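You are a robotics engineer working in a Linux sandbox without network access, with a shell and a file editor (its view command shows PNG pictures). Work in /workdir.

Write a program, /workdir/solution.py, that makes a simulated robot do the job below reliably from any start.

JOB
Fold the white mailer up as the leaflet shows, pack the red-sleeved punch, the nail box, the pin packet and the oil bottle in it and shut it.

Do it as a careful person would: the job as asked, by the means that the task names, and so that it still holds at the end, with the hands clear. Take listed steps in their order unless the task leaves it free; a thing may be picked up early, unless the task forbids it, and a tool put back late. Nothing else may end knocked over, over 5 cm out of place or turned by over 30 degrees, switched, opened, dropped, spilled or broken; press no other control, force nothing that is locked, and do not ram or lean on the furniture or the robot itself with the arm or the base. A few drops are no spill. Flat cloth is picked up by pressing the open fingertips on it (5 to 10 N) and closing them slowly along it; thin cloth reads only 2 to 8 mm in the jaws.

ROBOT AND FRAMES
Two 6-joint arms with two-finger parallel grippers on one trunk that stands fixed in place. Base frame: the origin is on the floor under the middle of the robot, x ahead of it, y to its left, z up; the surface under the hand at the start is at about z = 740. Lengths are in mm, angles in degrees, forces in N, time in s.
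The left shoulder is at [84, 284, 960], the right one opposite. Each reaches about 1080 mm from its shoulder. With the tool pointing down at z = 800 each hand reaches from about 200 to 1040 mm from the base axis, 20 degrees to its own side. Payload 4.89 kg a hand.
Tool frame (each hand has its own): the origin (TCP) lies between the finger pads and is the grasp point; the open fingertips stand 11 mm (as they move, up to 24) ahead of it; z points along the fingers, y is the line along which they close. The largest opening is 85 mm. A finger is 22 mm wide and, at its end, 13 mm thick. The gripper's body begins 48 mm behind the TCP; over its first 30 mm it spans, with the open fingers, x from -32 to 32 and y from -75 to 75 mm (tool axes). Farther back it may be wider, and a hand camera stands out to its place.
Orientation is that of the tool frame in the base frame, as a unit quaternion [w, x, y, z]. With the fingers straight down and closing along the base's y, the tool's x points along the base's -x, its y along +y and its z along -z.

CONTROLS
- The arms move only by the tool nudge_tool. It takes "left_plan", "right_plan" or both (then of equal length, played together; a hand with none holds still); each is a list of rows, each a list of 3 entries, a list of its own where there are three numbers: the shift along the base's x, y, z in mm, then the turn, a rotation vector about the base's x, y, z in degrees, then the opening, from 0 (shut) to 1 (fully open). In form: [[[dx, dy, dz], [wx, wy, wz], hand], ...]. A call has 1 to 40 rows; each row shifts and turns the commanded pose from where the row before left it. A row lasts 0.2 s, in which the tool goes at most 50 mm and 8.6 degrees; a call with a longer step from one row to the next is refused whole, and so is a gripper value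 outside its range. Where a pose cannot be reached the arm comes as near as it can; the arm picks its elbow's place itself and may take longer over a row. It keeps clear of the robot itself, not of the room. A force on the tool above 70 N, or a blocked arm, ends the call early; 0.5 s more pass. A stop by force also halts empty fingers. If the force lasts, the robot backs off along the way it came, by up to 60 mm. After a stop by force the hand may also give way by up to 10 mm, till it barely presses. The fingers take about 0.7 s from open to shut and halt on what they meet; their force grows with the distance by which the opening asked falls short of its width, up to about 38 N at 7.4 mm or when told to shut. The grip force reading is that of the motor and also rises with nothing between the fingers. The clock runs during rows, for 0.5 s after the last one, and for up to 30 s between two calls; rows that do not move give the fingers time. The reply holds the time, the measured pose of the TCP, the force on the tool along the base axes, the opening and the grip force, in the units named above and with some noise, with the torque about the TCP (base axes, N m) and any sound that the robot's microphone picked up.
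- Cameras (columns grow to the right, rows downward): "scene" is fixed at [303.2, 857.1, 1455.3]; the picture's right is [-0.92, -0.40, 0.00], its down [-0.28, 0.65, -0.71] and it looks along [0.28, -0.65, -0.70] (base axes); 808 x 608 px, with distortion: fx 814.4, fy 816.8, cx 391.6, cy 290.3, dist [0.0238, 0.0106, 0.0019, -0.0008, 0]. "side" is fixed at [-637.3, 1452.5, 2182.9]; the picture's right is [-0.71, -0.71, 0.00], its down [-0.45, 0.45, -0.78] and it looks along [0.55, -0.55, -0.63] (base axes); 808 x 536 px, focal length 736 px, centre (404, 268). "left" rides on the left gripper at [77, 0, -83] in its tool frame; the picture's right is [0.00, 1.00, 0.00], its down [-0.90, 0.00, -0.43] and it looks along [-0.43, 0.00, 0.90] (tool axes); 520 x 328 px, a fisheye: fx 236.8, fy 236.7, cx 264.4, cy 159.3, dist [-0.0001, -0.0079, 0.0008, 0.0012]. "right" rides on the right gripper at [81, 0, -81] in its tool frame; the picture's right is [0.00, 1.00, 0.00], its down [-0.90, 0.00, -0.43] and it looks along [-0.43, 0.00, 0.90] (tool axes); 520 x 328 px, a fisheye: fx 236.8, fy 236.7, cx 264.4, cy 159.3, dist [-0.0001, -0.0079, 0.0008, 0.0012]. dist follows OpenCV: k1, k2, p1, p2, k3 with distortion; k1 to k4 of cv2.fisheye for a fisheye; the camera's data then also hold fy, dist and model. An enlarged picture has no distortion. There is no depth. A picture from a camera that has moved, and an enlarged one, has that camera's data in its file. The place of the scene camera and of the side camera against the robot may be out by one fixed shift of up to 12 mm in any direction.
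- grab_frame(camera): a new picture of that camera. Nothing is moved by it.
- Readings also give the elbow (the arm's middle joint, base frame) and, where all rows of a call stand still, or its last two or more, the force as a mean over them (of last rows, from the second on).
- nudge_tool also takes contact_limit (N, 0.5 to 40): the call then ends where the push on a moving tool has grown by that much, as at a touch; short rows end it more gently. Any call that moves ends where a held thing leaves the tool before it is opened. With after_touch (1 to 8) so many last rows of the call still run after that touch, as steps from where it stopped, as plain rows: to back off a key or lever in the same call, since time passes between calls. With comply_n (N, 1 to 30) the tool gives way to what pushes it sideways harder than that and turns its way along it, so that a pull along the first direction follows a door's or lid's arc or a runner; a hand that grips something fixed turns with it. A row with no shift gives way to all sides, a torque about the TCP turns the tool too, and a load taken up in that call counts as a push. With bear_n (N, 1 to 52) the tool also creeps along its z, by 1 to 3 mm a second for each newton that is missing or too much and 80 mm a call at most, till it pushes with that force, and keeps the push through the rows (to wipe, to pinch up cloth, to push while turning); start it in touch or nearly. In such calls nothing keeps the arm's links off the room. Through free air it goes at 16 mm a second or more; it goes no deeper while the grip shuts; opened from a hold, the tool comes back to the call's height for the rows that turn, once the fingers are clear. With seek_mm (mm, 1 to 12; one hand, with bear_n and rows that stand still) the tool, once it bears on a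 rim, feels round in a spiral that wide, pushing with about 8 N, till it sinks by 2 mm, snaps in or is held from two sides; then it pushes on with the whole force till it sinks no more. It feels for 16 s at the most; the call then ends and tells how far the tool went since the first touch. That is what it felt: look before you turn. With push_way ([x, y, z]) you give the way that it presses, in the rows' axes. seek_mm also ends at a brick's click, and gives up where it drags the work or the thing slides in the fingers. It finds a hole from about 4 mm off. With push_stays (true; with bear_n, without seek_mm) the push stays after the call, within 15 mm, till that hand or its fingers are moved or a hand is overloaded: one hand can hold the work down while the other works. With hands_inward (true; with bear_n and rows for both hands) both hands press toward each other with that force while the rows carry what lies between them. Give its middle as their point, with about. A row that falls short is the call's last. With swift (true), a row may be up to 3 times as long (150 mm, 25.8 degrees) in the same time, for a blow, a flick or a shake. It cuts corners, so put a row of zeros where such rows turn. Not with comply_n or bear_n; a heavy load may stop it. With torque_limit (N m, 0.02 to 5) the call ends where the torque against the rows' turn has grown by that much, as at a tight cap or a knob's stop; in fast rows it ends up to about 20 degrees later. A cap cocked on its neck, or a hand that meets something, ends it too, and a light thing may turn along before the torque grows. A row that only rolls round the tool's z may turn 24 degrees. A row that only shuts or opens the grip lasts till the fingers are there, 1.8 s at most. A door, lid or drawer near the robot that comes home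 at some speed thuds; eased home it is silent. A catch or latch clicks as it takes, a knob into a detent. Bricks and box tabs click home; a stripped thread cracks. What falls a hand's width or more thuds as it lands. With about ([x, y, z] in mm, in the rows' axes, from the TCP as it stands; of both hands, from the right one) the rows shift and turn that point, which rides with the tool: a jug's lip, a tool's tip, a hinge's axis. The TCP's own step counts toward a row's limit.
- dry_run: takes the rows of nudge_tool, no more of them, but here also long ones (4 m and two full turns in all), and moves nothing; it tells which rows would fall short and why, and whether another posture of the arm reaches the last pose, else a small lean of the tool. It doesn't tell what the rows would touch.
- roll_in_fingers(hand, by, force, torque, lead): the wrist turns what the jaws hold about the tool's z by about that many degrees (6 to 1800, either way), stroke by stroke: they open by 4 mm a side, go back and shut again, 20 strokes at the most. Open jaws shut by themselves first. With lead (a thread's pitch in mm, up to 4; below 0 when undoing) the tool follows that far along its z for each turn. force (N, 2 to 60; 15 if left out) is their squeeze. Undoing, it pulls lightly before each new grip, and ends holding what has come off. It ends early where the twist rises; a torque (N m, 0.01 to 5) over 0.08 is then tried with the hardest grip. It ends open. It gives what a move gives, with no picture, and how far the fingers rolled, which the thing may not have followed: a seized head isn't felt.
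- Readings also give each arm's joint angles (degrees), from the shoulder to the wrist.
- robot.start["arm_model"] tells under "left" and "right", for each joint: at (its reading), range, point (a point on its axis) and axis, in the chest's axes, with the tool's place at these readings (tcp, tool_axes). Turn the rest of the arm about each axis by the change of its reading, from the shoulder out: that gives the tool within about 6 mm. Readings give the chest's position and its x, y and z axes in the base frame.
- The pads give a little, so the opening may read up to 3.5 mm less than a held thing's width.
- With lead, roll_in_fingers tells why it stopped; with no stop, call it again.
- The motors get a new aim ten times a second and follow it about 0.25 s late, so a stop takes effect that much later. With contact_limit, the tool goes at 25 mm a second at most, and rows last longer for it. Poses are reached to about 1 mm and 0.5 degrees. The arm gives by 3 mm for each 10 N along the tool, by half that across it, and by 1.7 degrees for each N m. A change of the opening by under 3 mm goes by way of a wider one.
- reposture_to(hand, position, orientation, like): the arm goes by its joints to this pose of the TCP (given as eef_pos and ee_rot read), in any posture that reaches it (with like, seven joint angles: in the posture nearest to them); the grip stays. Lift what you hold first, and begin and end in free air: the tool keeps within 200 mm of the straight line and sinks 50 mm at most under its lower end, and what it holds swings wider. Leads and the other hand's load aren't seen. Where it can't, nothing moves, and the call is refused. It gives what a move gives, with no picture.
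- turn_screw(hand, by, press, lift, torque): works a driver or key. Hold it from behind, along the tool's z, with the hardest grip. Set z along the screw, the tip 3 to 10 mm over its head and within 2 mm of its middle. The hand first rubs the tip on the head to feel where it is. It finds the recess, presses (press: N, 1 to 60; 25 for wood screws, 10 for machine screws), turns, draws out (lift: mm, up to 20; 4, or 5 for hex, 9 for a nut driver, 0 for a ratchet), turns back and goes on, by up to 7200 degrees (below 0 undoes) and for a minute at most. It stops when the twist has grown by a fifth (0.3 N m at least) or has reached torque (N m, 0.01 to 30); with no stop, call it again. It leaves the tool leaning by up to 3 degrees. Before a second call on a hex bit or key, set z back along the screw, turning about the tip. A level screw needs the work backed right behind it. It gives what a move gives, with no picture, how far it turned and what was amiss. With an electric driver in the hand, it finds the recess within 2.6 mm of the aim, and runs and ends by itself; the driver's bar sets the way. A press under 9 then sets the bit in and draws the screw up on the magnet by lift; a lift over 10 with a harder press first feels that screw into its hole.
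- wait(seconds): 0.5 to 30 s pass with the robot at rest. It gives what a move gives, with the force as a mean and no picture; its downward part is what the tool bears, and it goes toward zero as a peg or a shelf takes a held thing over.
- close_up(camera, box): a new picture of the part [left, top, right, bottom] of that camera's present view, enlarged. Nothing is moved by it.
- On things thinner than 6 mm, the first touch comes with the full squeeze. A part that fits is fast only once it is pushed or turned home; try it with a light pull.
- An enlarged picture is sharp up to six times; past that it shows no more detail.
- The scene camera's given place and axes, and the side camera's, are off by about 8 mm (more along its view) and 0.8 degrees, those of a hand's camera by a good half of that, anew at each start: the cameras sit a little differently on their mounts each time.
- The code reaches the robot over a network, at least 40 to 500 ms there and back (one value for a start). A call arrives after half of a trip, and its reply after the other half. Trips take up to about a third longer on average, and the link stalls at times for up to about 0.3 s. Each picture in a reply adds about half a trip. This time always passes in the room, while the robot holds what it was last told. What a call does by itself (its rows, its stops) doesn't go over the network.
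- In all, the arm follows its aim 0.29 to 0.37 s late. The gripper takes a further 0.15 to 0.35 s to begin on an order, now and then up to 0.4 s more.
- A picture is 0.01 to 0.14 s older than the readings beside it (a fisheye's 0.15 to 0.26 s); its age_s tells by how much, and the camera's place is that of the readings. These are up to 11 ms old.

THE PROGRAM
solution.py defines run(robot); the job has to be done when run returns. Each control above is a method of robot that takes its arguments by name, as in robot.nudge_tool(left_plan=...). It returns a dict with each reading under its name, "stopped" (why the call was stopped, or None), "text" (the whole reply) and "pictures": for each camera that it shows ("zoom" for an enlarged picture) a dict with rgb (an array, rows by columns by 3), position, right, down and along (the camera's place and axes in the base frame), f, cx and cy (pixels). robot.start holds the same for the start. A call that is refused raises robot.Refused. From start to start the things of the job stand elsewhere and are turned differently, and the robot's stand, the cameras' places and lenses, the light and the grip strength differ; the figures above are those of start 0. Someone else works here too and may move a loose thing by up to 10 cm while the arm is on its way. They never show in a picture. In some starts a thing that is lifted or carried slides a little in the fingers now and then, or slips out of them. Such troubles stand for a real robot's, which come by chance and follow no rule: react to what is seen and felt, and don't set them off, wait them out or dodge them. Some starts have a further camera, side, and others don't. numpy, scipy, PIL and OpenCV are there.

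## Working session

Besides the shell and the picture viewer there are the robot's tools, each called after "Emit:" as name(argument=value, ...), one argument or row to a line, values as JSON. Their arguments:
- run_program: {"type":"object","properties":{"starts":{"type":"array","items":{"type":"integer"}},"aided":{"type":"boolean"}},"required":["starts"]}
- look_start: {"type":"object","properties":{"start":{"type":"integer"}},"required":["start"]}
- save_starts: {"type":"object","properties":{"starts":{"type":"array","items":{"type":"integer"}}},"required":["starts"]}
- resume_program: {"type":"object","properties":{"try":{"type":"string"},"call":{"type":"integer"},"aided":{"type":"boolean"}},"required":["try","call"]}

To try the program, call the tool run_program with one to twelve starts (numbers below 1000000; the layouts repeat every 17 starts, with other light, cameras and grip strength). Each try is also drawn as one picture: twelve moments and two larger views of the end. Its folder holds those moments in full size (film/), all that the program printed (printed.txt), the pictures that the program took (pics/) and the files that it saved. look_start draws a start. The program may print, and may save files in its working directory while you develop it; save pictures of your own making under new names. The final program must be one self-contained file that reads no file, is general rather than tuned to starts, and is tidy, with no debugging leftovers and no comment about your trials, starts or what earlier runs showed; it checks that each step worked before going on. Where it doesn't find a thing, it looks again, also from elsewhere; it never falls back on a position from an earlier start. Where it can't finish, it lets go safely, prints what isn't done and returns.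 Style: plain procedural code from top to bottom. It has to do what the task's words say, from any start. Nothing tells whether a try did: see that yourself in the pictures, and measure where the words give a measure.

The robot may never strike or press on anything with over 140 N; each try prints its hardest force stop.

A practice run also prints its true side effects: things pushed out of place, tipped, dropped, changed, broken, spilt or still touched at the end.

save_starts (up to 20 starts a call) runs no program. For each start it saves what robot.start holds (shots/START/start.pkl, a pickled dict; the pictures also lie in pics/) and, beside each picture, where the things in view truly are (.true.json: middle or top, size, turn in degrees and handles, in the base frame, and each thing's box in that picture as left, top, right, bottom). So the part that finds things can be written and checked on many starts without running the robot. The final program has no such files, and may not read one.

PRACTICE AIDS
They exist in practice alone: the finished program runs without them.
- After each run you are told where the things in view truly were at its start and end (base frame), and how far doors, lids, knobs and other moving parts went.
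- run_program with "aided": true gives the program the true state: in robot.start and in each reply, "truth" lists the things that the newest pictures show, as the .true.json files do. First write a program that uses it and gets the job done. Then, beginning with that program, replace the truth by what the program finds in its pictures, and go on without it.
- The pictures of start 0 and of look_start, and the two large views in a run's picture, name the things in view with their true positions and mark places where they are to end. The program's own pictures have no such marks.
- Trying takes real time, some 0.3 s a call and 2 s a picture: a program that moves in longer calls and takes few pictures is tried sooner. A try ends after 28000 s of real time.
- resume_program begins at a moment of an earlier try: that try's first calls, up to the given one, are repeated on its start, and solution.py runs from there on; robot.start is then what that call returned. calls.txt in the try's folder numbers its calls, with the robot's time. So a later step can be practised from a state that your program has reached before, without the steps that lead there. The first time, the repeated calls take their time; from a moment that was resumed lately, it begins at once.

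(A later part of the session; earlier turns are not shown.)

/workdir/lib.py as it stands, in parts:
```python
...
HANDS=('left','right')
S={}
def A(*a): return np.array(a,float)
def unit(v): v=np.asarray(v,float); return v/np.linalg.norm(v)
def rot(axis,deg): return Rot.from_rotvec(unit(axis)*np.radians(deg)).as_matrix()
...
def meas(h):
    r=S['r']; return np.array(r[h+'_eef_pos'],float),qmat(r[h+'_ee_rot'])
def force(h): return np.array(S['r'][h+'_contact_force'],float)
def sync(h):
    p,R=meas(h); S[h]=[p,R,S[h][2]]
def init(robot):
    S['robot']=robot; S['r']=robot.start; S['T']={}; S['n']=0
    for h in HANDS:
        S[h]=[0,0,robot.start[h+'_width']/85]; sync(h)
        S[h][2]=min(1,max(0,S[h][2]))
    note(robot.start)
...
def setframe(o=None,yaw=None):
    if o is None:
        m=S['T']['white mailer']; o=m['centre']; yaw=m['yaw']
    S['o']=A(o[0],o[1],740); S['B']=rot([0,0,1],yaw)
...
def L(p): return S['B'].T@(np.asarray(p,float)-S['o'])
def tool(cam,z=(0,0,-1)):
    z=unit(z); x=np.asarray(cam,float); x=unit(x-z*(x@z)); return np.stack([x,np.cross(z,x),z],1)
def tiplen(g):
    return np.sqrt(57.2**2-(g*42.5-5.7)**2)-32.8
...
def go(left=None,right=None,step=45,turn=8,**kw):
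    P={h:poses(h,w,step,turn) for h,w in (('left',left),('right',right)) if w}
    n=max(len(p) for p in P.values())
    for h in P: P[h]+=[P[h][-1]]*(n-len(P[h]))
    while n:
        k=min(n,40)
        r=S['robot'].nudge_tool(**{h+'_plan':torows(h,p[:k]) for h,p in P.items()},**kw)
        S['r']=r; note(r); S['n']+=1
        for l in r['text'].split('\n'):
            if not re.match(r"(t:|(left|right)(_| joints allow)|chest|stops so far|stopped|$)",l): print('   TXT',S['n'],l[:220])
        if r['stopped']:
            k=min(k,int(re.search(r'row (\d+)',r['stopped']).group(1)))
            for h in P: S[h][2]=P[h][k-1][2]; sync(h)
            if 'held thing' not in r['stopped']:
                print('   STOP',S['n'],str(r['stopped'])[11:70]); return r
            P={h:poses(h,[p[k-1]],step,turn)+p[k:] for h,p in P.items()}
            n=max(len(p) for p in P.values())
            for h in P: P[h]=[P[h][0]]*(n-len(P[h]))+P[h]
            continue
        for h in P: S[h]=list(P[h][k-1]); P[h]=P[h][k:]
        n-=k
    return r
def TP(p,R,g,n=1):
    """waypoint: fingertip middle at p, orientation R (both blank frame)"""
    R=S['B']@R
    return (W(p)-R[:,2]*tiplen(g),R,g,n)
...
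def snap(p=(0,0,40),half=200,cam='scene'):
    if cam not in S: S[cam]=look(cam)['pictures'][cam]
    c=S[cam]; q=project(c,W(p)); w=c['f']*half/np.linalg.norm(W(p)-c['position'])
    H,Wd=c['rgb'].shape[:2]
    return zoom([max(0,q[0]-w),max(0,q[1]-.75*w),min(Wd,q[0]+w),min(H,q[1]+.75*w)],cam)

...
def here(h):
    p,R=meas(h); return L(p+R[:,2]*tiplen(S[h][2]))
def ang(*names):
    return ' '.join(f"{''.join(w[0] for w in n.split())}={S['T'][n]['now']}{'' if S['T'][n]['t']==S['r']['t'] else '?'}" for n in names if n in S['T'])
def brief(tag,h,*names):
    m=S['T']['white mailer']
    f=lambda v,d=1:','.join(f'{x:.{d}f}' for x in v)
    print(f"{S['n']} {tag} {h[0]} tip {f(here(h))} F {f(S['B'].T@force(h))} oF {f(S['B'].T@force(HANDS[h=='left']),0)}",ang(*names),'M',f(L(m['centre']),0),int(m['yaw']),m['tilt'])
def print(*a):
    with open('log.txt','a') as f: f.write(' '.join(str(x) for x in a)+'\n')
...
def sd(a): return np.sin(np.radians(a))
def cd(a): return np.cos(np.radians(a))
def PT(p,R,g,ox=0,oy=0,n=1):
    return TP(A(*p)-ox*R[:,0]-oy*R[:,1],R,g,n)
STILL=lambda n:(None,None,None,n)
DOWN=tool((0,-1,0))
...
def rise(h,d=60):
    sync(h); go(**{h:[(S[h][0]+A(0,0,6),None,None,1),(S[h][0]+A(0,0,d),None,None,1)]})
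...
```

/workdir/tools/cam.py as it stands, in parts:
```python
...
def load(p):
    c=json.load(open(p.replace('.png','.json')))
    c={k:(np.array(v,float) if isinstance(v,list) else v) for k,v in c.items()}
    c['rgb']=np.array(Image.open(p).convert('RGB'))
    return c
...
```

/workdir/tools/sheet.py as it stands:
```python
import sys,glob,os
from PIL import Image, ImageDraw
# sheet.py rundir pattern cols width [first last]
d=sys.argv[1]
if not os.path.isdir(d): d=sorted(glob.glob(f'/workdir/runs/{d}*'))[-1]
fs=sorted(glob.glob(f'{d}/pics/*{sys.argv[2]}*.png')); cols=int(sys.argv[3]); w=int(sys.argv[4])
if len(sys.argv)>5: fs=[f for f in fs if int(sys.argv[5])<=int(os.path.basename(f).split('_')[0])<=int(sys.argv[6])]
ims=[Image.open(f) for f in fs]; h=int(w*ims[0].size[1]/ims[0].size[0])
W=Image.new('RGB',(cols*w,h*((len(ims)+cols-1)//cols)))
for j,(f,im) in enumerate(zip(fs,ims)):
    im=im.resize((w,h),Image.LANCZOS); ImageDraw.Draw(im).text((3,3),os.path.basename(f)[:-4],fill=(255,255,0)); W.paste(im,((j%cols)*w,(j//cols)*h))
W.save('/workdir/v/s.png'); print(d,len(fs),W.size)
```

View /workdir/v/s.png

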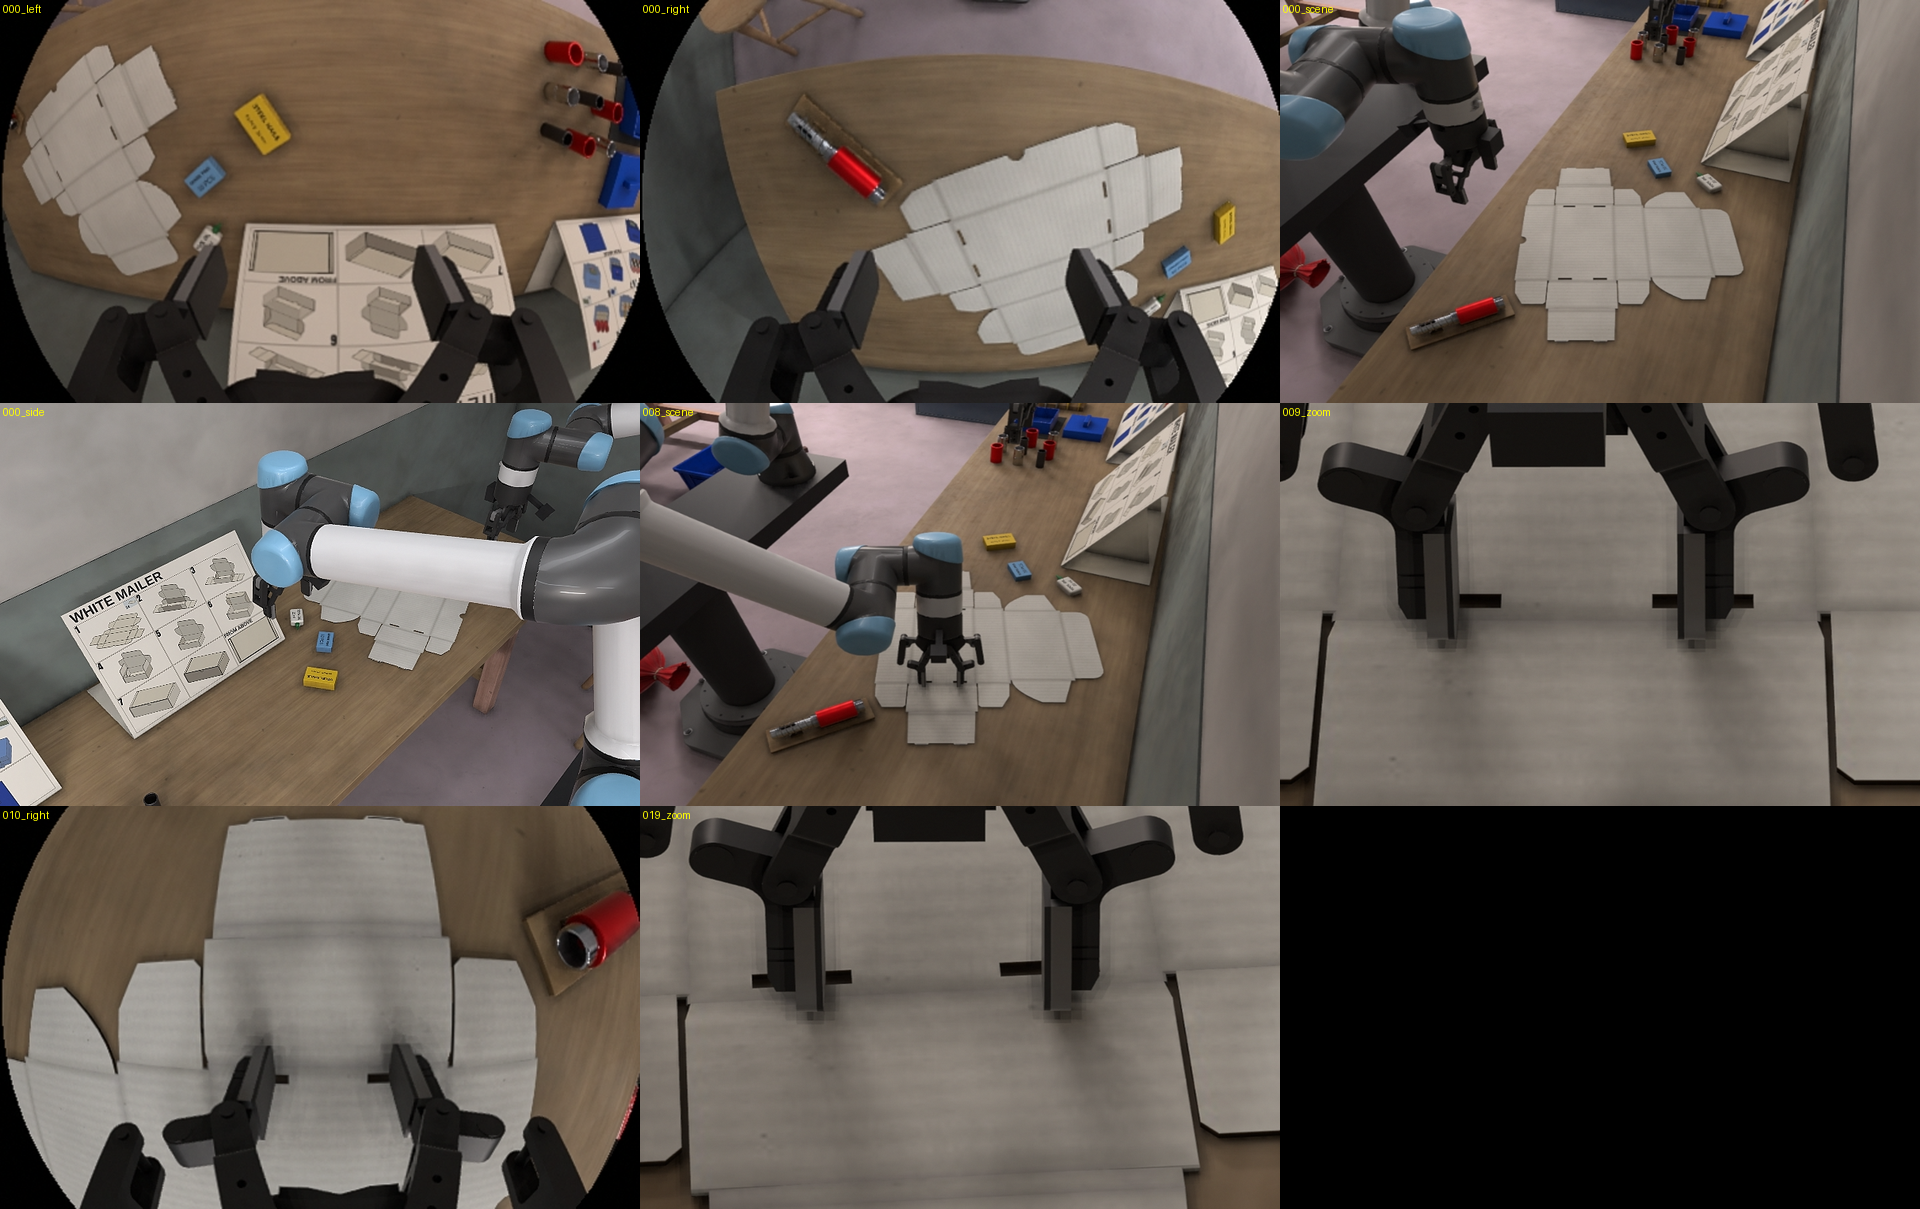

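```bash
cd /workdir && cat > e/e7.py <<'E'
def run(robot):
    init(robot); setframe(); h='right'
    t=38; g=48/85
    R=tool((1,0,0),(sd(t),0,-cd(t)))
    ox=-11
    F=lambda u,z,n=1,v=0: PT((u,v,z),R,g,ox,0,n)
    kw=dict(bear_n=6,push_stays=True,push_way=[0,0,-1])
    u=101
    go(right=[F(u,60),F(u,7,2),STILL(2)])
    go(right=[STILL(8)],**kw); sync(h)
    p,Q=meas(h); print(u,np.round(L(p+Q[:,2]*tiplen(g)+ox*Q[:,0]),1),S['r']['right_width']); brief('p',h)
    go(right=[(None,None,26/85,8),STILL(4)],**kw); sync(h); brief('pinch',h); print(S['r']['right_width'],S['r']['right_grasp_force'])
    snap((101,0,10),60)
    kw['bear_n']=3
    for d in ((-30,0,0),(0,-40,0),(30,0,0)):
        go(right=[(S[h][0]+S['B']@A(*d),None,None,5),STILL(1)],**kw); sync(h); brief('m',h);print(S['r']['right_width'])
    for a in (-20,-20,40):
        c=A(*S['T']['white mailer']['centre']); Q=rot((0,0,1),a)
        p0,R0=S[h][:2]
        go(right=[(c+rot((0,0,1),a*i/8)@(p0-c),rot((0,0,1),a*i/8)@R0,None) for i in range(1,9)]+[STILL(1)],**kw); sync(h); brief('r',h);print(S['r']['right_width'])
    go(right=[(S[h][0]+A(0,0,20),None,None,5),STILL(3)]); brief('up',h);print(S['r']['right_width'])
    snap((101,-40,10),120)
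    go(right=[(S[h][0]-A(0,0,18),None,None,5),(None,None,g,3)])
    rise(h,80)
E
./mk e/e7.py
```

```text
(no output)
```

Emit:
run_program(
  starts=[13],
  aided=true,
)

```text
start 13: the program ran to its end; ended at 33 s after 15 calls; force stops 0; side effects: set rest was pushed out of place; picture: runs/019_start13/film.png
truly, at the start (base frame, mm): white mailer middle [678.0, -26.0, 741.0], turned -70.0 degrees; red-sleeved punch middle [560.0, -279.0, 762.0], turned -135.0 degrees; white mailer inside top [682.0, -25.0, 743.0], turned -70.0 degrees; nail box middle [677.0, 343.0, 751.0], turned 31.0 degrees; pin packet middle [753.0, 247.0, 749.0], turned 126.0 degrees; oil bottle middle [860.0, 235.0, 749.0], turned 138.0 degrees; white mailer front wall middle [594.0, -57.0, 741.0], turned to 0.0 degrees (shut 90.0, open 0.0); white mailer right front ear middle [640.0, -179.0, 741.0], turned to -0.0 degrees (shut 90.0, open 0.0); punch rest middle [560.0, -279.0, 745.0], turned -135.0 degrees; white mailer right outer wall middle [726.0, -156.0, 741.0], turned to -0.0 degrees (shut 90.0, open 0.0); white mailer left front ear middle [550.0, 67.0, 741.0], turned to -0.0 degrees (shut 90.0, open 0.0); white mailer right wall top middle [738.0, -188.0, 741.0], turned to 0.0 degrees (shut 90.0, open 0.0); white mailer right inner wall middle [749.0, -220.0, 741.0], turned to 0.0 degrees (shut 90.0, open 0.0); leaflet middle [934.0, 509.0, 873.0], turned -91.0 degrees; white mailer left outer wall middle [630.0, 105.0, 741.0], turned to -0.0 degrees (shut 90.0, open 0.0); white mailer back wall middle [762.0, 5.0, 741.0], turned to -0.0 degrees (shut 90.0, open 0.0)
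truly, at the end (base frame, mm): white mailer middle [642.0, -39.0, 741.0], turned -70.0 degrees; red-sleeved punch middle [470.0, -293.0, 762.0], turned -107.0 degrees; white mailer inside top [646.0, -37.0, 743.0], turned -70.0 degrees; nail box middle [677.0, 343.0, 751.0], turned 31.0 degrees; pin packet middle [753.0, 247.0, 749.0], turned 126.0 degrees; oil bottle middle [860.0, 235.0, 749.0], turned 138.0 degrees; white mailer right outer wall middle [689.0, -170.0, 742.0], turned to 0.1 degrees (shut 90.0, open 0.0); white mailer right wall top middle [700.0, -202.0, 742.0], turned to 0.0 degrees (shut 90.0, open 0.0); white mailer right back ear middle [769.0, -133.0, 742.0], turned to 0.3 degrees (shut 90.0, open 0.0); white mailer right front ear middle [603.0, -192.0, 742.0], turned to 0.8 degrees (shut 90.0, open 0.0); white mailer right inner wall middle [711.0, -233.0, 742.0], turned to -0.0 degrees (shut 90.0, open 0.0); white mailer back wall middle [727.0, -9.0, 741.0], turned to -0.0 degrees (shut 90.0, open 0.0); white mailer front wall middle [558.0, -69.0, 742.0], turned to 0.3 degrees (shut 90.0, open 0.0); white mailer right lid wing middle [851.0, -92.0, 742.0], turned to 0.2 degrees (shut 90.0, open 0.0); white mailer lid middle [810.0, 21.0, 742.0], turned to 0.1 degrees (shut 90.0, open 0.0); white mailer left outer wall middle [596.0, 92.0, 742.0], turned to 0.1 degrees (shut 90.0, open 0.0)
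truly, parts that move: white mailer front wall turns from 90 (shut) to 0 (open) degrees: 0 at the start, 0 to 0 on the way, 0 at the end; white mailer right front ear turns from 90 (shut) to 0 (open) degrees: -0 at the start, -0 to -0 on the way, -0 at the end; white mailer right outer wall turns from 90 (shut) to 0 (open) degrees: -0 at the start, -0 to -0 on the way, -0 at the end; white mailer left front ear turns from 90 (shut) to 0 (open) degrees: -0 at the start, -0 to -0 on the way, -0 at the end; white mailer right wall top turns from 90 (shut) to 0 (open) degrees: 0 at the start, 0 to 0 on the way, 0 at the end; white mailer right inner wall turns from 90 (shut) to 0 (open) degrees: 0 at the start, 0 to 0 on the way, 0 at the end; white mailer left outer wall turns from 90 (shut) to 0 (open) degrees: -0 at the start, -0 to -0 on the way, -0 at the end; white mailer back wall turns from 90 (shut) to 0 (open) degrees: -0 at the start, -0 to -0 on the way, 0 at the end
```

```bash
cd /workdir && ./lg; python3 tools/sheet.py 019 '*zoom' 2 600
```

```text
/workdir/runs/019_start13 07:29
101 [100.    1.9   0.7] 48.4
2 p r tip 108.6,1.9,7.5 F 2.8,-2.2,5.9 oF 0,-0,1  M 0,0,1 -70 0
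3 pinch r tip 110.6,0.8,6.7 F -0.3,1.1,5.0 oF -0,1,0  M 0,1,2 -70 0
36.6 28.2
6 m r tip 82.5,1.4,6.5 F 1.1,0.0,2.6 oF -1,1,-0  M -29,1,1 -70 0
36.6
7 m r tip 80.0,-39.7,6.4 F -1.3,-1.0,1.8 oF 0,-0,0  M -30,-39,2 -70 0
36.6
8 m r tip 112.2,-39.9,5.8 F -1.7,-1.5,5.1 oF -1,-0,0  M 1,-40,2 -70 0
36.6
9 r r tip 103.4,-77.3,5.4 F -0.1,1.7,3.0 oF 0,-1,-1  M -1,-40,2 -90 0
36.6
10 r r tip 85.5,-110.4,6.6 F 0.7,0.3,2.1 oF -0,-0,0  M -1,-40,2 -109 0
36.6
11 r r tip 109.6,-38.5,6.5 F -2.0,-0.1,4.0 oF -1,1,0  M -1,-38,2 -71 0
36.6
12 up r tip 111.1,-38.3,24.6 F -0.1,-0.1,-0.2 oF 1,0,0  M 0,-37,19 -70 0
36.6
/workdir/runs/019_start13 2 (1200, 452)
```

```bash
cd /workdir
cat > e/f1.py <<'E'
def side(s):
    S['s']=s; return ('left','right')[::s]
def lean(deg,toward,cam=None):
    t=unit(A(*toward)); z=-(t*sd(deg)+A(0,0,cd(deg)))
    return tool(t if cam is None else cam,z)
def AT(p,R,g=0,ox=0,oy=0,n=1):
    """fingertip point (ox,oy across the tool) at p; mirrored by S['s']; g in mm"""
    m=A(S['s'],1,1); g=g/85
    p=A(*p)-ox*R[:,0]-oy*R[:,1]
    return TP(p*m,tool(R[:,0]*m,R[:,2]*m),g,n)
def UP(h,d,n=1): return (S[h][0]+A(0,0,d),None,None,n)
def bear(h,n,rows=6,g=None):
    r=go(**{h:[(None,None,None if g is None else g/85,rows)]},bear_n=n,push_stays=True,push_way=[0,0,-1]); sync(h); return r
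def wid(h): return S['r'][h+'_width']
def st(tag,h,*names):
    m=S['T']['white mailer']; f=lambda v,d=0:','.join(f'{x:.{d}f}' for x in v)
    print(f"{S['n']} {tag} {h[0]} tip {f(here(h))} w{wid(h)} F {f(S['B'].T@force(h),1)} oF {f(S['B'].T@force(HANDS[h=='left']))}",ang(*names),'M',f(L(m['centre'])),int(m['yaw']),m['tilt'])
def via(h,w,z=1000):
    a=S[h][0].copy(); a[2]=max(a[2],z); b=w[0].copy(); b[2]=max(b[2],z)
    return [(a,None,None),(b,w[1],w[2]),w]
def slot_pinch(h):
    R=lean(38,(-1,0,0),(1,0,0))
    go(**{h:via(h,AT((101,0,50),R,48,-11),900)+[AT((101,0,7),R,48,-11,n=3),STILL(2)]})
    bear(h,6,8)
    go(**{h:[(None,None,26/85,8),STILL(4)]},bear_n=6,push_stays=True,push_way=[0,0,-1]); sync(h); st('pinch',h)
    return R
def place(x,y):
    H,P=side(S['s']); setframe(); R=slot_pinch(H)
    go(**{H:[UP(H,45,4)]})
    setframe((x,y),-90)
    go(**{H:[AT((101,0,45),R,26,-11)]},step=20,turn=4)
    return R
def first_bends(R):
    H,P=side(S['s']); FW='front wall'; N=('back wall','lid','tuck flap')
    Q=lean(35,(0,-1,0))
    def front(a):
        e=A(85,-59-60*cd(a)-1.5*sd(a),1.5+60*sd(a)-1.5*cd(a))
        d=Q[:,2] if a<55 else A(0,cd(a),-sd(a))
        return AT(e+10*d,Q,0,-11)
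    go(**{P:via(P,AT((85,-150,25),Q,0,-11),900)+[front(24)]}); st('under',P,FW)
    go(**{H:[AT((101,0,3),R,26,-11,n=8),STILL(1)]}); bear(H,15,4); st('down',H,FW)
    go(**{P:[front(a) for a in range(28,73,4)]+[STILL(1)]}); st('f72',P,FW)
    go(**{P:[front(a) for a in range(64,23,-8)]+[AT((85,-160,40),Q,0,-11)]}); st('rel',P,FW)
    Q=lean(35,(1,0,0))
    def back(a,u=84): return AT((u,59+195*cd(a)+8*sd(a),195*sd(a)-12*cd(a)),Q,0,-11)
    go(**{H:[AT((101,0,50),R,26,-11,n=5)]})
    go(**{P:[AT((230,-160,120),Q,0,-11),AT((230,250,120),Q,0,-11),back(11,130),back(11)]}); st('under',P,*N)
    go(**{H:[AT((101,0,3),R,26,-11,n=8),STILL(1)]}); bear(H,15,4); st('down',H,*N)
    go(**{P:[back(a) for a in range(14,79,4)]+[STILL(1)]}); st('b78',P,*N); snap()
    go(**{P:[back(a) for a in range(70,25,-6)]+[back(25,150)]}); st('rel',P,*N)
    go(**{H:[(None,None,48/85,3),UP(H,60,2)]}); st('off',H,FW,*N)
def overbend():
    H,P=side(S['s']); FW='front wall'; N=('back wall','lid','tuck flap'); setframe()
    R=lean(12,(-1,0,0))
    go(**{H:via(H,AT((-205,0,40),R,85,11),900)+[AT((-205,0,7),R,85,11,n=3),STILL(2)]}); bear(H,30,8); st('hold',H)
    Q=lean(35,(1,0,0))
    def back(a,u=84): return AT((u,59+195*cd(a)+8*sd(a),195*sd(a)-12*cd(a)),Q,0,-11)
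    go(**{P:[back(25,150),back(25)]+[back(a) for a in range(30,91,5)]}); st('b90',P,*N)
    def over(a,r,t=0,u=70): return AT((u,59+r*cd(a)+1.5*sd(a),1.5+r*sd(a)-1.5*cd(a)),lean(t,(1,0,0),(1,0,0)),0,0,-8)
    print(lean(0,(1,0,0))[:,1])
    go(**{P:[over(a,195,35*max(0,130-a)/40) for a in range(95,161,5)]+[STILL(1)]}); st('b160',P,*N); snap()
    go(**{P:[over(160,r) for r in range(180,49,-26)]+[over(163,50),STILL(3)]}); st('b163',P,*N)
    go(**{P:[over(150,50),over(140,60),over(140,200)]+[over(a,200) for a in range(130,89,-10)]+[over(80,260),over(90,290)]}); st('rel',P,*N)
    def front(a,u=-70):
        r=60 if a<90 else 48
        e=A(u,-59-r*cd(a)-1.5*sd(a),1.5+r*sd(a)-1.5*cd(a))-A(0,0,12 if a<90 else 0)
        return AT(e,DOWN,0,-11)
    go(**{P:[AT((0,-140,290),DOWN,0,-11),AT((-70,-140,20),DOWN,0,-11),front(30)]}); st('at',P,FW)
    go(**{P:[front(a) for a in range(35,121,5)]+[STILL(1)]}); st('f120',P,FW)
    go(**{P:[front(a) for a in range(123,164,5)]+[STILL(3)]}); st('f163',P,FW)
    go(**{P:[front(a) for a in range(153,69,-10)]+[AT((0,-100,150),DOWN,0,-11)]}); st('rel',P,FW,*N)
    go(**{H:[UP(H,6),UP(H,120)]}); snap(); st('end',H,FW,*N)
E
cat > e/r1.py <<'E'
def run(robot):
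    init(robot); side(-1)
    first_bends(place(575,50)); overbend()
E
./mk e/f1.py e/r1.py
```

```text
(no output)
```

Emit:
run_program(
  starts=[13],
  aided=true,
)

```text
start 13: the program ran to its end; ended at 88 s after 33 calls; force stops 1, the hardest at 98 N; side effects: none; picture: runs/020_start13/film.png
truly, at the start (base frame, mm): white mailer middle [678.0, -26.0, 741.0], turned -70.0 degrees; red-sleeved punch middle [560.0, -279.0, 762.0], turned -135.0 degrees; white mailer inside top [682.0, -25.0, 743.0], turned -70.0 degrees; nail box middle [677.0, 343.0, 751.0], turned 31.0 degrees; pin packet middle [753.0, 247.0, 749.0], turned 126.0 degrees; oil bottle middle [860.0, 235.0, 749.0], turned 138.0 degrees; white mailer front wall middle [594.0, -57.0, 741.0], turned to 0.0 degrees (shut 90.0, open 0.0); white mailer right front ear middle [640.0, -179.0, 741.0], turned to -0.0 degrees (shut 90.0, open 0.0); punch rest middle [560.0, -279.0, 745.0], turned -135.0 degrees; white mailer right outer wall middle [726.0, -156.0, 741.0], turned to -0.0 degrees (shut 90.0, open 0.0); white mailer left front ear middle [550.0, 67.0, 741.0], turned to -0.0 degrees (shut 90.0, open 0.0); white mailer right wall top middle [738.0, -188.0, 741.0], turned to 0.0 degrees (shut 90.0, open 0.0); white mailer right inner wall middle [749.0, -220.0, 741.0], turned to 0.0 degrees (shut 90.0, open 0.0); leaflet middle [934.0, 509.0, 873.0], turned -91.0 degrees; white mailer left outer wall middle [630.0, 105.0, 741.0], turned to -0.0 degrees (shut 90.0, open 0.0); white mailer back wall middle [762.0, 5.0, 741.0], turned to -0.0 degrees (shut 90.0, open 0.0)
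truly, at the end (base frame, mm): white mailer middle [590.0, 47.0, 741.0], turned -93.0 degrees; red-sleeved punch middle [560.0, -279.0, 762.0], turned -135.0 degrees; white mailer inside top [594.0, 47.0, 743.0], turned -93.0 degrees; nail box middle [677.0, 343.0, 751.0], turned 31.0 degrees; pin packet middle [753.0, 247.0, 749.0], turned 126.0 degrees; oil bottle middle [860.0, 235.0, 749.0], turned 138.0 degrees; white mailer right inner wall middle [578.0, -159.0, 742.0], turned to 0.3 degrees (shut 90.0, open 0.0); white mailer right wall top middle [580.0, -126.0, 742.0], turned to -0.4 degrees (shut 90.0, open 0.0); white mailer right front ear middle [515.0, -80.0, 769.0], turned to -3.8 degrees (shut 90.0, open 0.0); white mailer right outer wall middle [582.0, -92.0, 742.0], turned to 0.1 degrees (shut 90.0, open 0.0); white mailer front wall middle [524.0, 50.0, 771.0], turned to 76.2 degrees (shut 90.0, open 0.0); white mailer right back ear middle [670.0, -89.0, 742.0], turned to 0.1 degrees (shut 90.0, open 0.0); punch rest middle [560.0, -279.0, 745.0], turned -135.0 degrees; white mailer left front ear middle [530.0, 181.0, 769.0], turned to -3.8 degrees (shut 90.0, open 0.0); white mailer right lid wing middle [761.0, -83.0, 742.0], turned to 0.0 degrees (shut 90.0, open 0.0); white mailer left outer wall middle [598.0, 186.0, 742.0], turned to 0.0 degrees (shut 90.0, open 0.0)
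truly, parts that move: white mailer front wall turns from 90 (shut) to 0 (open) degrees: 0 at the start, 0 to 0 on the way, 0 at the end; white mailer right front ear turns from 90 (shut) to 0 (open) degrees: -0 at the start, -0 to -0 on the way, -0 at the end; white mailer right outer wall turns from 90 (shut) to 0 (open) degrees: -0 at the start, -0 to -0 on the way, -0 at the end; white mailer left front ear turns from 90 (shut) to 0 (open) degrees: -0 at the start, -0 to -0 on the way, 0 at the end; white mailer right wall top turns from 90 (shut) to 0 (open) degrees: 0 at the start, 0 to 0 on the way, 0 at the end; white mailer right inner wall turns from 90 (shut) to 0 (open) degrees: 0 at the start, 0 to 0 on the way, 0 at the end; white mailer left outer wall turns from 90 (shut) to 0 (open) degrees: -0 at the start, -0 to -0 on the way, 0 at the end; white mailer back wall turns from 90 (shut) to 0 (open) degrees: -0 at the start, -0 to -0 on the way, 0 at the end
```

```bash
cd /workdir && ./lg; python3 tools/sheet.py 020 '*zoom' 3 600
```

```text
/workdir/runs/020_start13 07:37
3 pinch r tip -111,1,7 w36.7 F 0.6,-1.6,8.3 oF 0,1,-0  M 1,2,2 -70 0
6 under l tip -84,-118,10 w0.2 F 0.5,-0.3,0.8 oF 0,1,-1 fw=0.0 M 2,-2,43 -90 0
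8 down r tip -108,2,7 w36.7 F -0.8,-0.5,14.6 oF -0,-3,-0 fw=19.3 M 1,3,2 -90 0
9 f72 l tip -84,-87,44 w0.2 F 2.2,-4.3,-1.0 oF -1,2,13 fw=65.7 M 1,4,1 -90 0
10 rel l tip -85,-171,39 w0.2 F -0.8,0.1,0.3 oF 0,3,13 fw=31.2 M 1,4,1 -90 0
   TXT 12 left hand out of reach, approached as far as the arm can: row 4 (row 4: the arm would meet the robot's body; short by 12.0 mm and 5.0 degrees)
12 under l tip -128,-166,60 w0.2 F -0.8,-0.3,0.1 oF 1,-0,-0 bw=-0.2 l=0.4 M -2,-1,45 -90 1
14 down r tip -111,0,7 w36.7 F 1.2,-3.7,14.9 oF -0,0,-1 bw=0.0 l=0.2 M -0,-1,1 -90 0
   TXT 15 left hand out of reach, approached as far as the arm can: row 2 (row 2: the arm would meet the robot's body; short by 11.0 mm and 0.0 degrees)
15 b78 l tip -126,-166,73 w0.2 F -0.9,0.2,-0.2 oF 1,-5,14 bw=0.0 l=0.2 M -0,-1,1 -90 0
   STOP 18 row 9 (left hand): the force on the tool passed its limit a
18 rel l tip -124,-60,10 w0.2 F -1.7,-1.8,7.1 oF 0,-0,1 bw=-0.1 l=0.2 M 0,2,2 -90 0
19 off r tip -108,0,68 w48.5 F -0.7,-0.1,-0.3 oF -0,0,6 fw=3.2 bw=-0.4 l=0.1 M 1,1,3 -91 1
21 hold r tip 195,3,3 w85.8 F -0.2,-4.5,30.3 oF 0,1,6  M 0,0,2 -91 0
22 b90 l tip -93,66,183 w0.2 F -0.5,0.7,-0.1 oF -1,-6,31 bw=-0.0 l=0.1? M 0,0,2 -91 0
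[ 0. -1.  0.]
23 b160 l tip -72,-133,67 w0.2 F -0.5,-0.4,0.4 oF -1,-4,31 bw=-0.0? l=0.1? M 0,0,2 -91 0
25 b163 l tip -74,2,13 w0.2 F -0.3,0.5,0.0 oF 0,-4,31 bw=-0.0 l=0.1? M 0,0,2 -91 0
26 rel l tip -73,50,288 w0.2 F -0.1,-0.5,0.1 oF 1,-5,30 bw=-0.0 l=0.1 M 0,0,2 -91 0
27 at l tip 69,-127,13 w0.2 F -2.0,-7.5,0.8 oF 0,-4,32 fw=12.9 M -0,1,2 -91 0
28 f120 l tip 69,-42,60 w0.2 F -6.7,6.1,42.7 oF 3,1,30 fw=102.8 M 3,18,1 -94 0
29 f163 l tip 70,-30,24 w0.2 F -1.3,-14.5,23.6 oF 2,-0,30 fw=144.3 M 2,14,1 -93 0
30 rel l tip -5,-112,144 w0.2 F -0.4,0.2,-0.5 oF -0,-0,30 fw=76.2 bw=0.0 l=0.1? M 2,14,2 -93 0
33 end r tip 194,4,123 w83.9 F -0.4,0.2,-0.8 oF -1,1,-0 fw=76.2? bw=-0.0? l=0.1? M 2,14,1 -93 0
/workdir/runs/020_start13 3 (1800, 452)
```

```bash
cd /workdir && cat > tools/kin.py <<'E'
import pickle,numpy as np,os
from scipy.spatial.transform import Rotation as Rot
M=pickle.load(open(os.path.dirname(__file__)+'/st.pkl','rb'))['arm_model']
J=[0,1,3,4,5,6]
def fk(h,q):
    m=M[h]; R=np.eye(3); t=np.array([0,0,960.]); P=[];Ax=[]
    for j,a in zip(J,q):
        ax=np.array(m['axis'][j]); ax=ax/np.linalg.norm(ax); p=np.array(m['point'][j])
        P.append(R@p+t); Ax.append(R@ax)
        Q=Rot.from_rotvec(ax*np.radians(a-m['at'][j])).as_matrix()
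        t=t+R@(p-Q@p); R=R@Q
    return R@np.array(m['tcp'])+t, R@np.array(m['tool_axes']).T, np.array(P), np.array(Ax)
def q0(h): return np.array(M[h]['at'])[J]
def lim(h): return np.array(M[h]['range'])[J]
def ik(h,p,R,q):
    q=np.array(q,float); L=lim(h)
    for i in range(40):
        a,Q,P,Ax=fk(h,q)
        e=np.r_[p-a,200*Rot.from_matrix(R@Q.T).as_rotvec()]
        if np.linalg.norm(e)<.3: break
        Jm=np.vstack([np.cross(Ax,a-P).T,200*Ax.T])
        d=np.degrees(np.linalg.solve(Jm.T@Jm+25*np.eye(6),Jm.T@e)); d*=min(1,15/abs(d).max())
        q=np.clip(q+d,L[:,0],L[:,1])
    return q,np.linalg.norm(e)
E
cat runs/020*/calls.txt | head -3; cat > /tmp/t.py <<'E'
import sys; sys.path[:0]=['.','tools']
exec(open('lib.py').read().replace('def print','def _print')); exec(open('e/f1.py').read())
import kin
np.set_printoptions(precision=0,suppress=True,linewidth=200)
side(-1); setframe((575,50),-90)
q=kin.q0('left')
for w in [AT((85,-150,125),lean(0,(0,-1,0)),0,-11),AT((85,-160,40),lean(35,(0,-1,0)),0,-11),AT((128,-166,60),lean(33,(.4,-1,0)),0,-11),AT((230,-160,120),lean(35,(1,0,0)),0,-11)]:
    q,e=kin.ik('left',w[0],w[1],q); print(q,round(e),kin.fk('left',q)[2][2:].tolist().__class__(np.round(kin.fk('left',q)[2][2:]).tolist()))
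E
python3 /tmp/t.py
```

```text
1 4.5 s nudge_tool
2 6.9 s nudge_tool
3 10.4 s nudge_tool
[ 22.   5. 125. 130.  90.  22.] 0 [[89.0, 401.0, 1384.0], [368.0, 290.0, 1131.0], [321.0, 172.0, 1131.0], [414.0, 135.0, 1031.0]]
[ 33.  29. 147. 207. 108.  28.] 0 [[228.0, 303.0, 1332.0], [250.0, 289.0, 941.0], [181.0, 182.0, 941.0], [311.0, 135.0, 910.0]]
[ 13.  22. 158. 212.  85.  -7.] 0 [[210.0, 378.0, 1355.0], [212.0, 378.0, 963.0], [184.0, 254.0, 963.0], [316.0, 215.0, 933.0]]
[ -26.   -5.  141.  119.   59. -120.] 0 [[29.0, 397.0, 1383.0], [274.0, 515.0, 1101.0], [329.0, 400.0, 1101.0], [415.0, 384.0, 990.0]]
```

View /workdir/runs/020_start13/film.png

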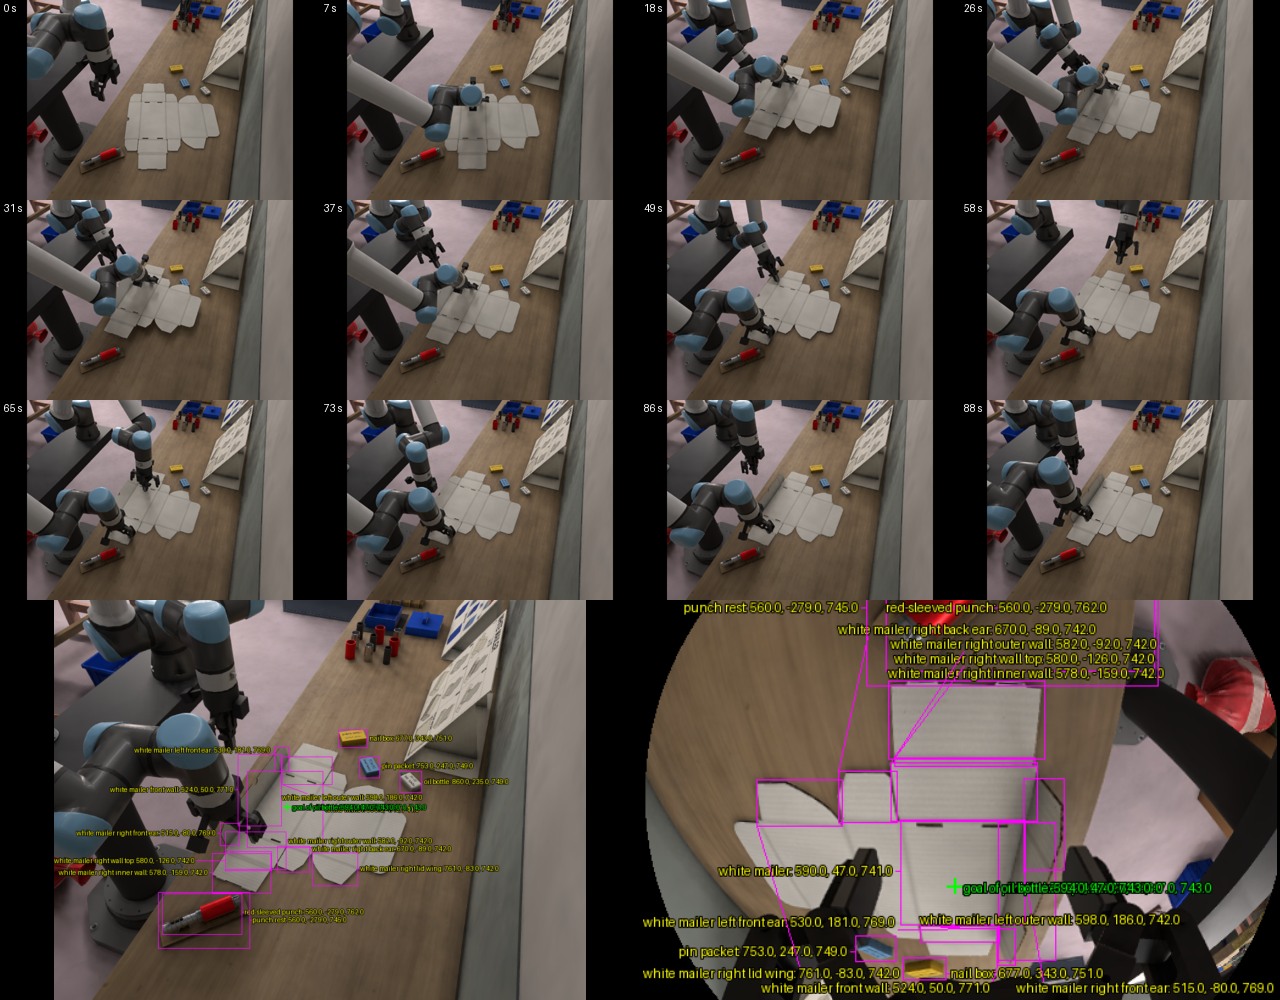

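```bash
cd /workdir && python3 - <<'E'
s=open('lib.py').read()
s=s.replace("""        if r['stopped']:
""","""        if 'out of reach' in r['text'] or 'passed its limit' in str(r['stopped']): print(r['stopped']); snap(); raise Abort
        if r['stopped']:
""",1)
s=s.replace("S={}\n","S={}\nclass Abort(Exception): pass\n",1)
s+='''
def run(robot):
    init(robot)
    try: main()
    except Abort: print('ABORT',S['n'])
'''
open('lib.py','w').write(s)
s=open('e/f1.py').read()
s=s.replace("[AT((85,-160,40),Q,0,-11)]}); st('rel',P,FW)","[AT((85,-135,35),Q,0,-11),AT((100,-130,110),lean(15,(0,-1,0)),0,-11)]}); st('rel',P,FW)")
s=s.replace("AT((230,-160,120),Q,0,-11),AT((230,250,120),Q,0,-11)","AT((230,-100,130),lean(10,(1,0,0)),0,-11),AT((230,250,130),Q,0,-11)")
s=s.replace("    print(lean(0,(1,0,0))[:,1])\n","")
s=s.replace("lean(t,(1,0,0),(1,0,0)),0,0,-8)","lean(t,(1,0,0),(1,0,0)),0,0,8)")
open('e/f1.py','w').write(s)
E
cat > e/r1.py <<'E'
def main():
    side(-1)
    first_bends(place(575,50)); overbend()
E
./mk e/f1.py e/r1.py
```

```text
(no output)
```

Emit:
run_program(
  starts=[13],
  aided=true,
)

```text
start 13: the program ran to its end; ended at 53 s after 21 calls; force stops 0; side effects: none; picture: runs/021_start13/film.png
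truly, at the start (base frame, mm): white mailer middle [678.0, -26.0, 741.0], turned -70.0 degrees; red-sleeved punch middle [560.0, -279.0, 762.0], turned -135.0 degrees; white mailer inside top [682.0, -25.0, 743.0], turned -70.0 degrees; nail box middle [677.0, 343.0, 751.0], turned 31.0 degrees; pin packet middle [753.0, 247.0, 749.0], turned 126.0 degrees; oil bottle middle [860.0, 235.0, 749.0], turned 138.0 degrees; white mailer front wall middle [594.0, -57.0, 741.0], turned to 0.0 degrees (shut 90.0, open 0.0); white mailer right front ear middle [640.0, -179.0, 741.0], turned to -0.0 degrees (shut 90.0, open 0.0); punch rest middle [560.0, -279.0, 745.0], turned -135.0 degrees; white mailer right outer wall middle [726.0, -156.0, 741.0], turned to -0.0 degrees (shut 90.0, open 0.0); white mailer left front ear middle [550.0, 67.0, 741.0], turned to -0.0 degrees (shut 90.0, open 0.0); white mailer right wall top middle [738.0, -188.0, 741.0], turned to 0.0 degrees (shut 90.0, open 0.0); white mailer right inner wall middle [749.0, -220.0, 741.0], turned to 0.0 degrees (shut 90.0, open 0.0); leaflet middle [934.0, 509.0, 873.0], turned -91.0 degrees; white mailer left outer wall middle [630.0, 105.0, 741.0], turned to -0.0 degrees (shut 90.0, open 0.0); white mailer back wall middle [762.0, 5.0, 741.0], turned to -0.0 degrees (shut 90.0, open 0.0)
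truly, at the end (base frame, mm): white mailer middle [573.0, 48.0, 741.0], turned -90.0 degrees; red-sleeved punch middle [560.0, -279.0, 762.0], turned -135.0 degrees; white mailer inside top [577.0, 48.0, 743.0], turned -90.0 degrees; nail box middle [677.0, 343.0, 751.0], turned 31.0 degrees; pin packet middle [753.0, 247.0, 749.0], turned 126.0 degrees; oil bottle middle [860.0, 235.0, 749.0], turned 138.0 degrees; white mailer left lid wing middle [752.0, 167.0, 742.0], turned to 0.4 degrees (shut 90.0, open 0.0); white mailer front wall middle [488.0, 48.0, 757.0], turned to 31.1 degrees (shut 90.0, open 0.0); white mailer back wall middle [663.0, 48.0, 742.0], turned to 0.0 degrees (shut 90.0, open 0.0); white mailer left back ear middle [662.0, 179.0, 742.0], turned to 0.3 degrees (shut 90.0, open 0.0); white mailer tuck flap middle [835.0, 47.0, 742.0], turned to 0.1 degrees (shut 90.0, open 0.0); white mailer left outer wall middle [574.0, 187.0, 742.0], turned to 0.3 degrees (shut 90.0, open 0.0); white mailer left front ear middle [490.0, 179.0, 757.0], turned to 0.2 degrees (shut 90.0, open 0.0); white mailer lid middle [751.0, 47.0, 742.0], turned to -0.1 degrees (shut 90.0, open 0.0); white mailer right outer wall middle [572.0, -91.0, 742.0], turned to 0.0 degrees (shut 90.0, open 0.0); white mailer right front ear middle [488.0, -83.0, 757.0], turned to -0.0 degrees (shut 90.0, open 0.0)
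truly, parts that move: white mailer front wall turns from 90 (shut) to 0 (open) degrees: 0 at the start, 0 to 0 on the way, 0 at the end; white mailer right front ear turns from 90 (shut) to 0 (open) degrees: -0 at the start, -0 to -0 on the way, -0 at the end; white mailer right outer wall turns from 90 (shut) to 0 (open) degrees: -0 at the start, -0 to -0 on the way, -0 at the end; white mailer left front ear turns from 90 (shut) to 0 (open) degrees: -0 at the start, -0 to -0 on the way, 0 at the end; white mailer right wall top turns from 90 (shut) to 0 (open) degrees: 0 at the start, 0 to 0 on the way, 0 at the end; white mailer right inner wall turns from 90 (shut) to 0 (open) degrees: 0 at the start, 0 to 0 on the way, 0 at the end; white mailer left outer wall turns from 90 (shut) to 0 (open) degrees: -0 at the start, -0 to -0 on the way, 0 at the end; white mailer back wall turns from 90 (shut) to 0 (open) degrees: -0 at the start, -0 to -0 on the way, 0 at the end
```

```bash
cd /workdir && ./lg; python3 tools/sheet.py 021 '*zoom' 3 600
```

```text
/workdir/runs/021_start13 07:41
3 pinch r tip -110,1,7 w36.6 F -0.5,0.4,5.2 oF -0,1,0  M 1,1,2 -70 0
6 under l tip -84,-120,10 w0.0 F -0.1,-0.1,-1.1 oF -1,0,-1 fw=0.0 M 1,-2,44 -90 0
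8 down r tip -111,3,7 w36.6 F 0.4,2.9,12.7 oF -0,-3,0 fw=18.5 M 0,3,2 -90 0
9 f72 l tip -84,-88,43 w0.0 F -0.3,-4.7,-2.2 oF -2,2,15 fw=66.1 M 0,3,1 -90 0
10 rel l tip -102,-142,109 w0.0 F 0.6,-0.5,-0.5 oF 0,2,13 fw=31.2 M 0,3,2 -90 0
12 under l tip -95,252,21 w0.0 F 0.0,0.9,-0.6 oF -0,-1,-1 bw=-0.4 l=0.3 tf=-0.0 M 1,-2,43 -90 1
14 down r tip -108,-2,7 w36.6 F 0.8,-2.3,14.6 oF -1,-0,1 bw=0.0 l=-0.1 tf=0.1 M 2,-2,1 -90 0
15 b78 l tip -97,108,185 w0.0 F 0.1,-0.0,-1.2 oF 2,-2,14 bw=0.0 l=-0.1 tf=0.1? M 2,-2,2 -90 0
18 rel l tip -158,237,70 w0.0 F -0.2,0.2,-1.1 oF -1,-1,16 bw=0.0 l=-0.1 tf=0.1 M 2,-2,1 -90 0
19 off r tip -106,-2,62 w48.4 F 0.6,0.6,-0.6 oF 1,-1,1 fw=31.1 bw=0.0 l=-0.1 tf=0.1 M 2,-2,1 -90 0
   TXT 20 right hand out of reach, approached as far as the arm can: row 10 (row 10: joint 6 at its end (1 is at the shoulder); short by 11.0 mm and 8.0 degrees)
None
ABORT 21
/workdir/runs/021_start13 2 (1800, 452)
```

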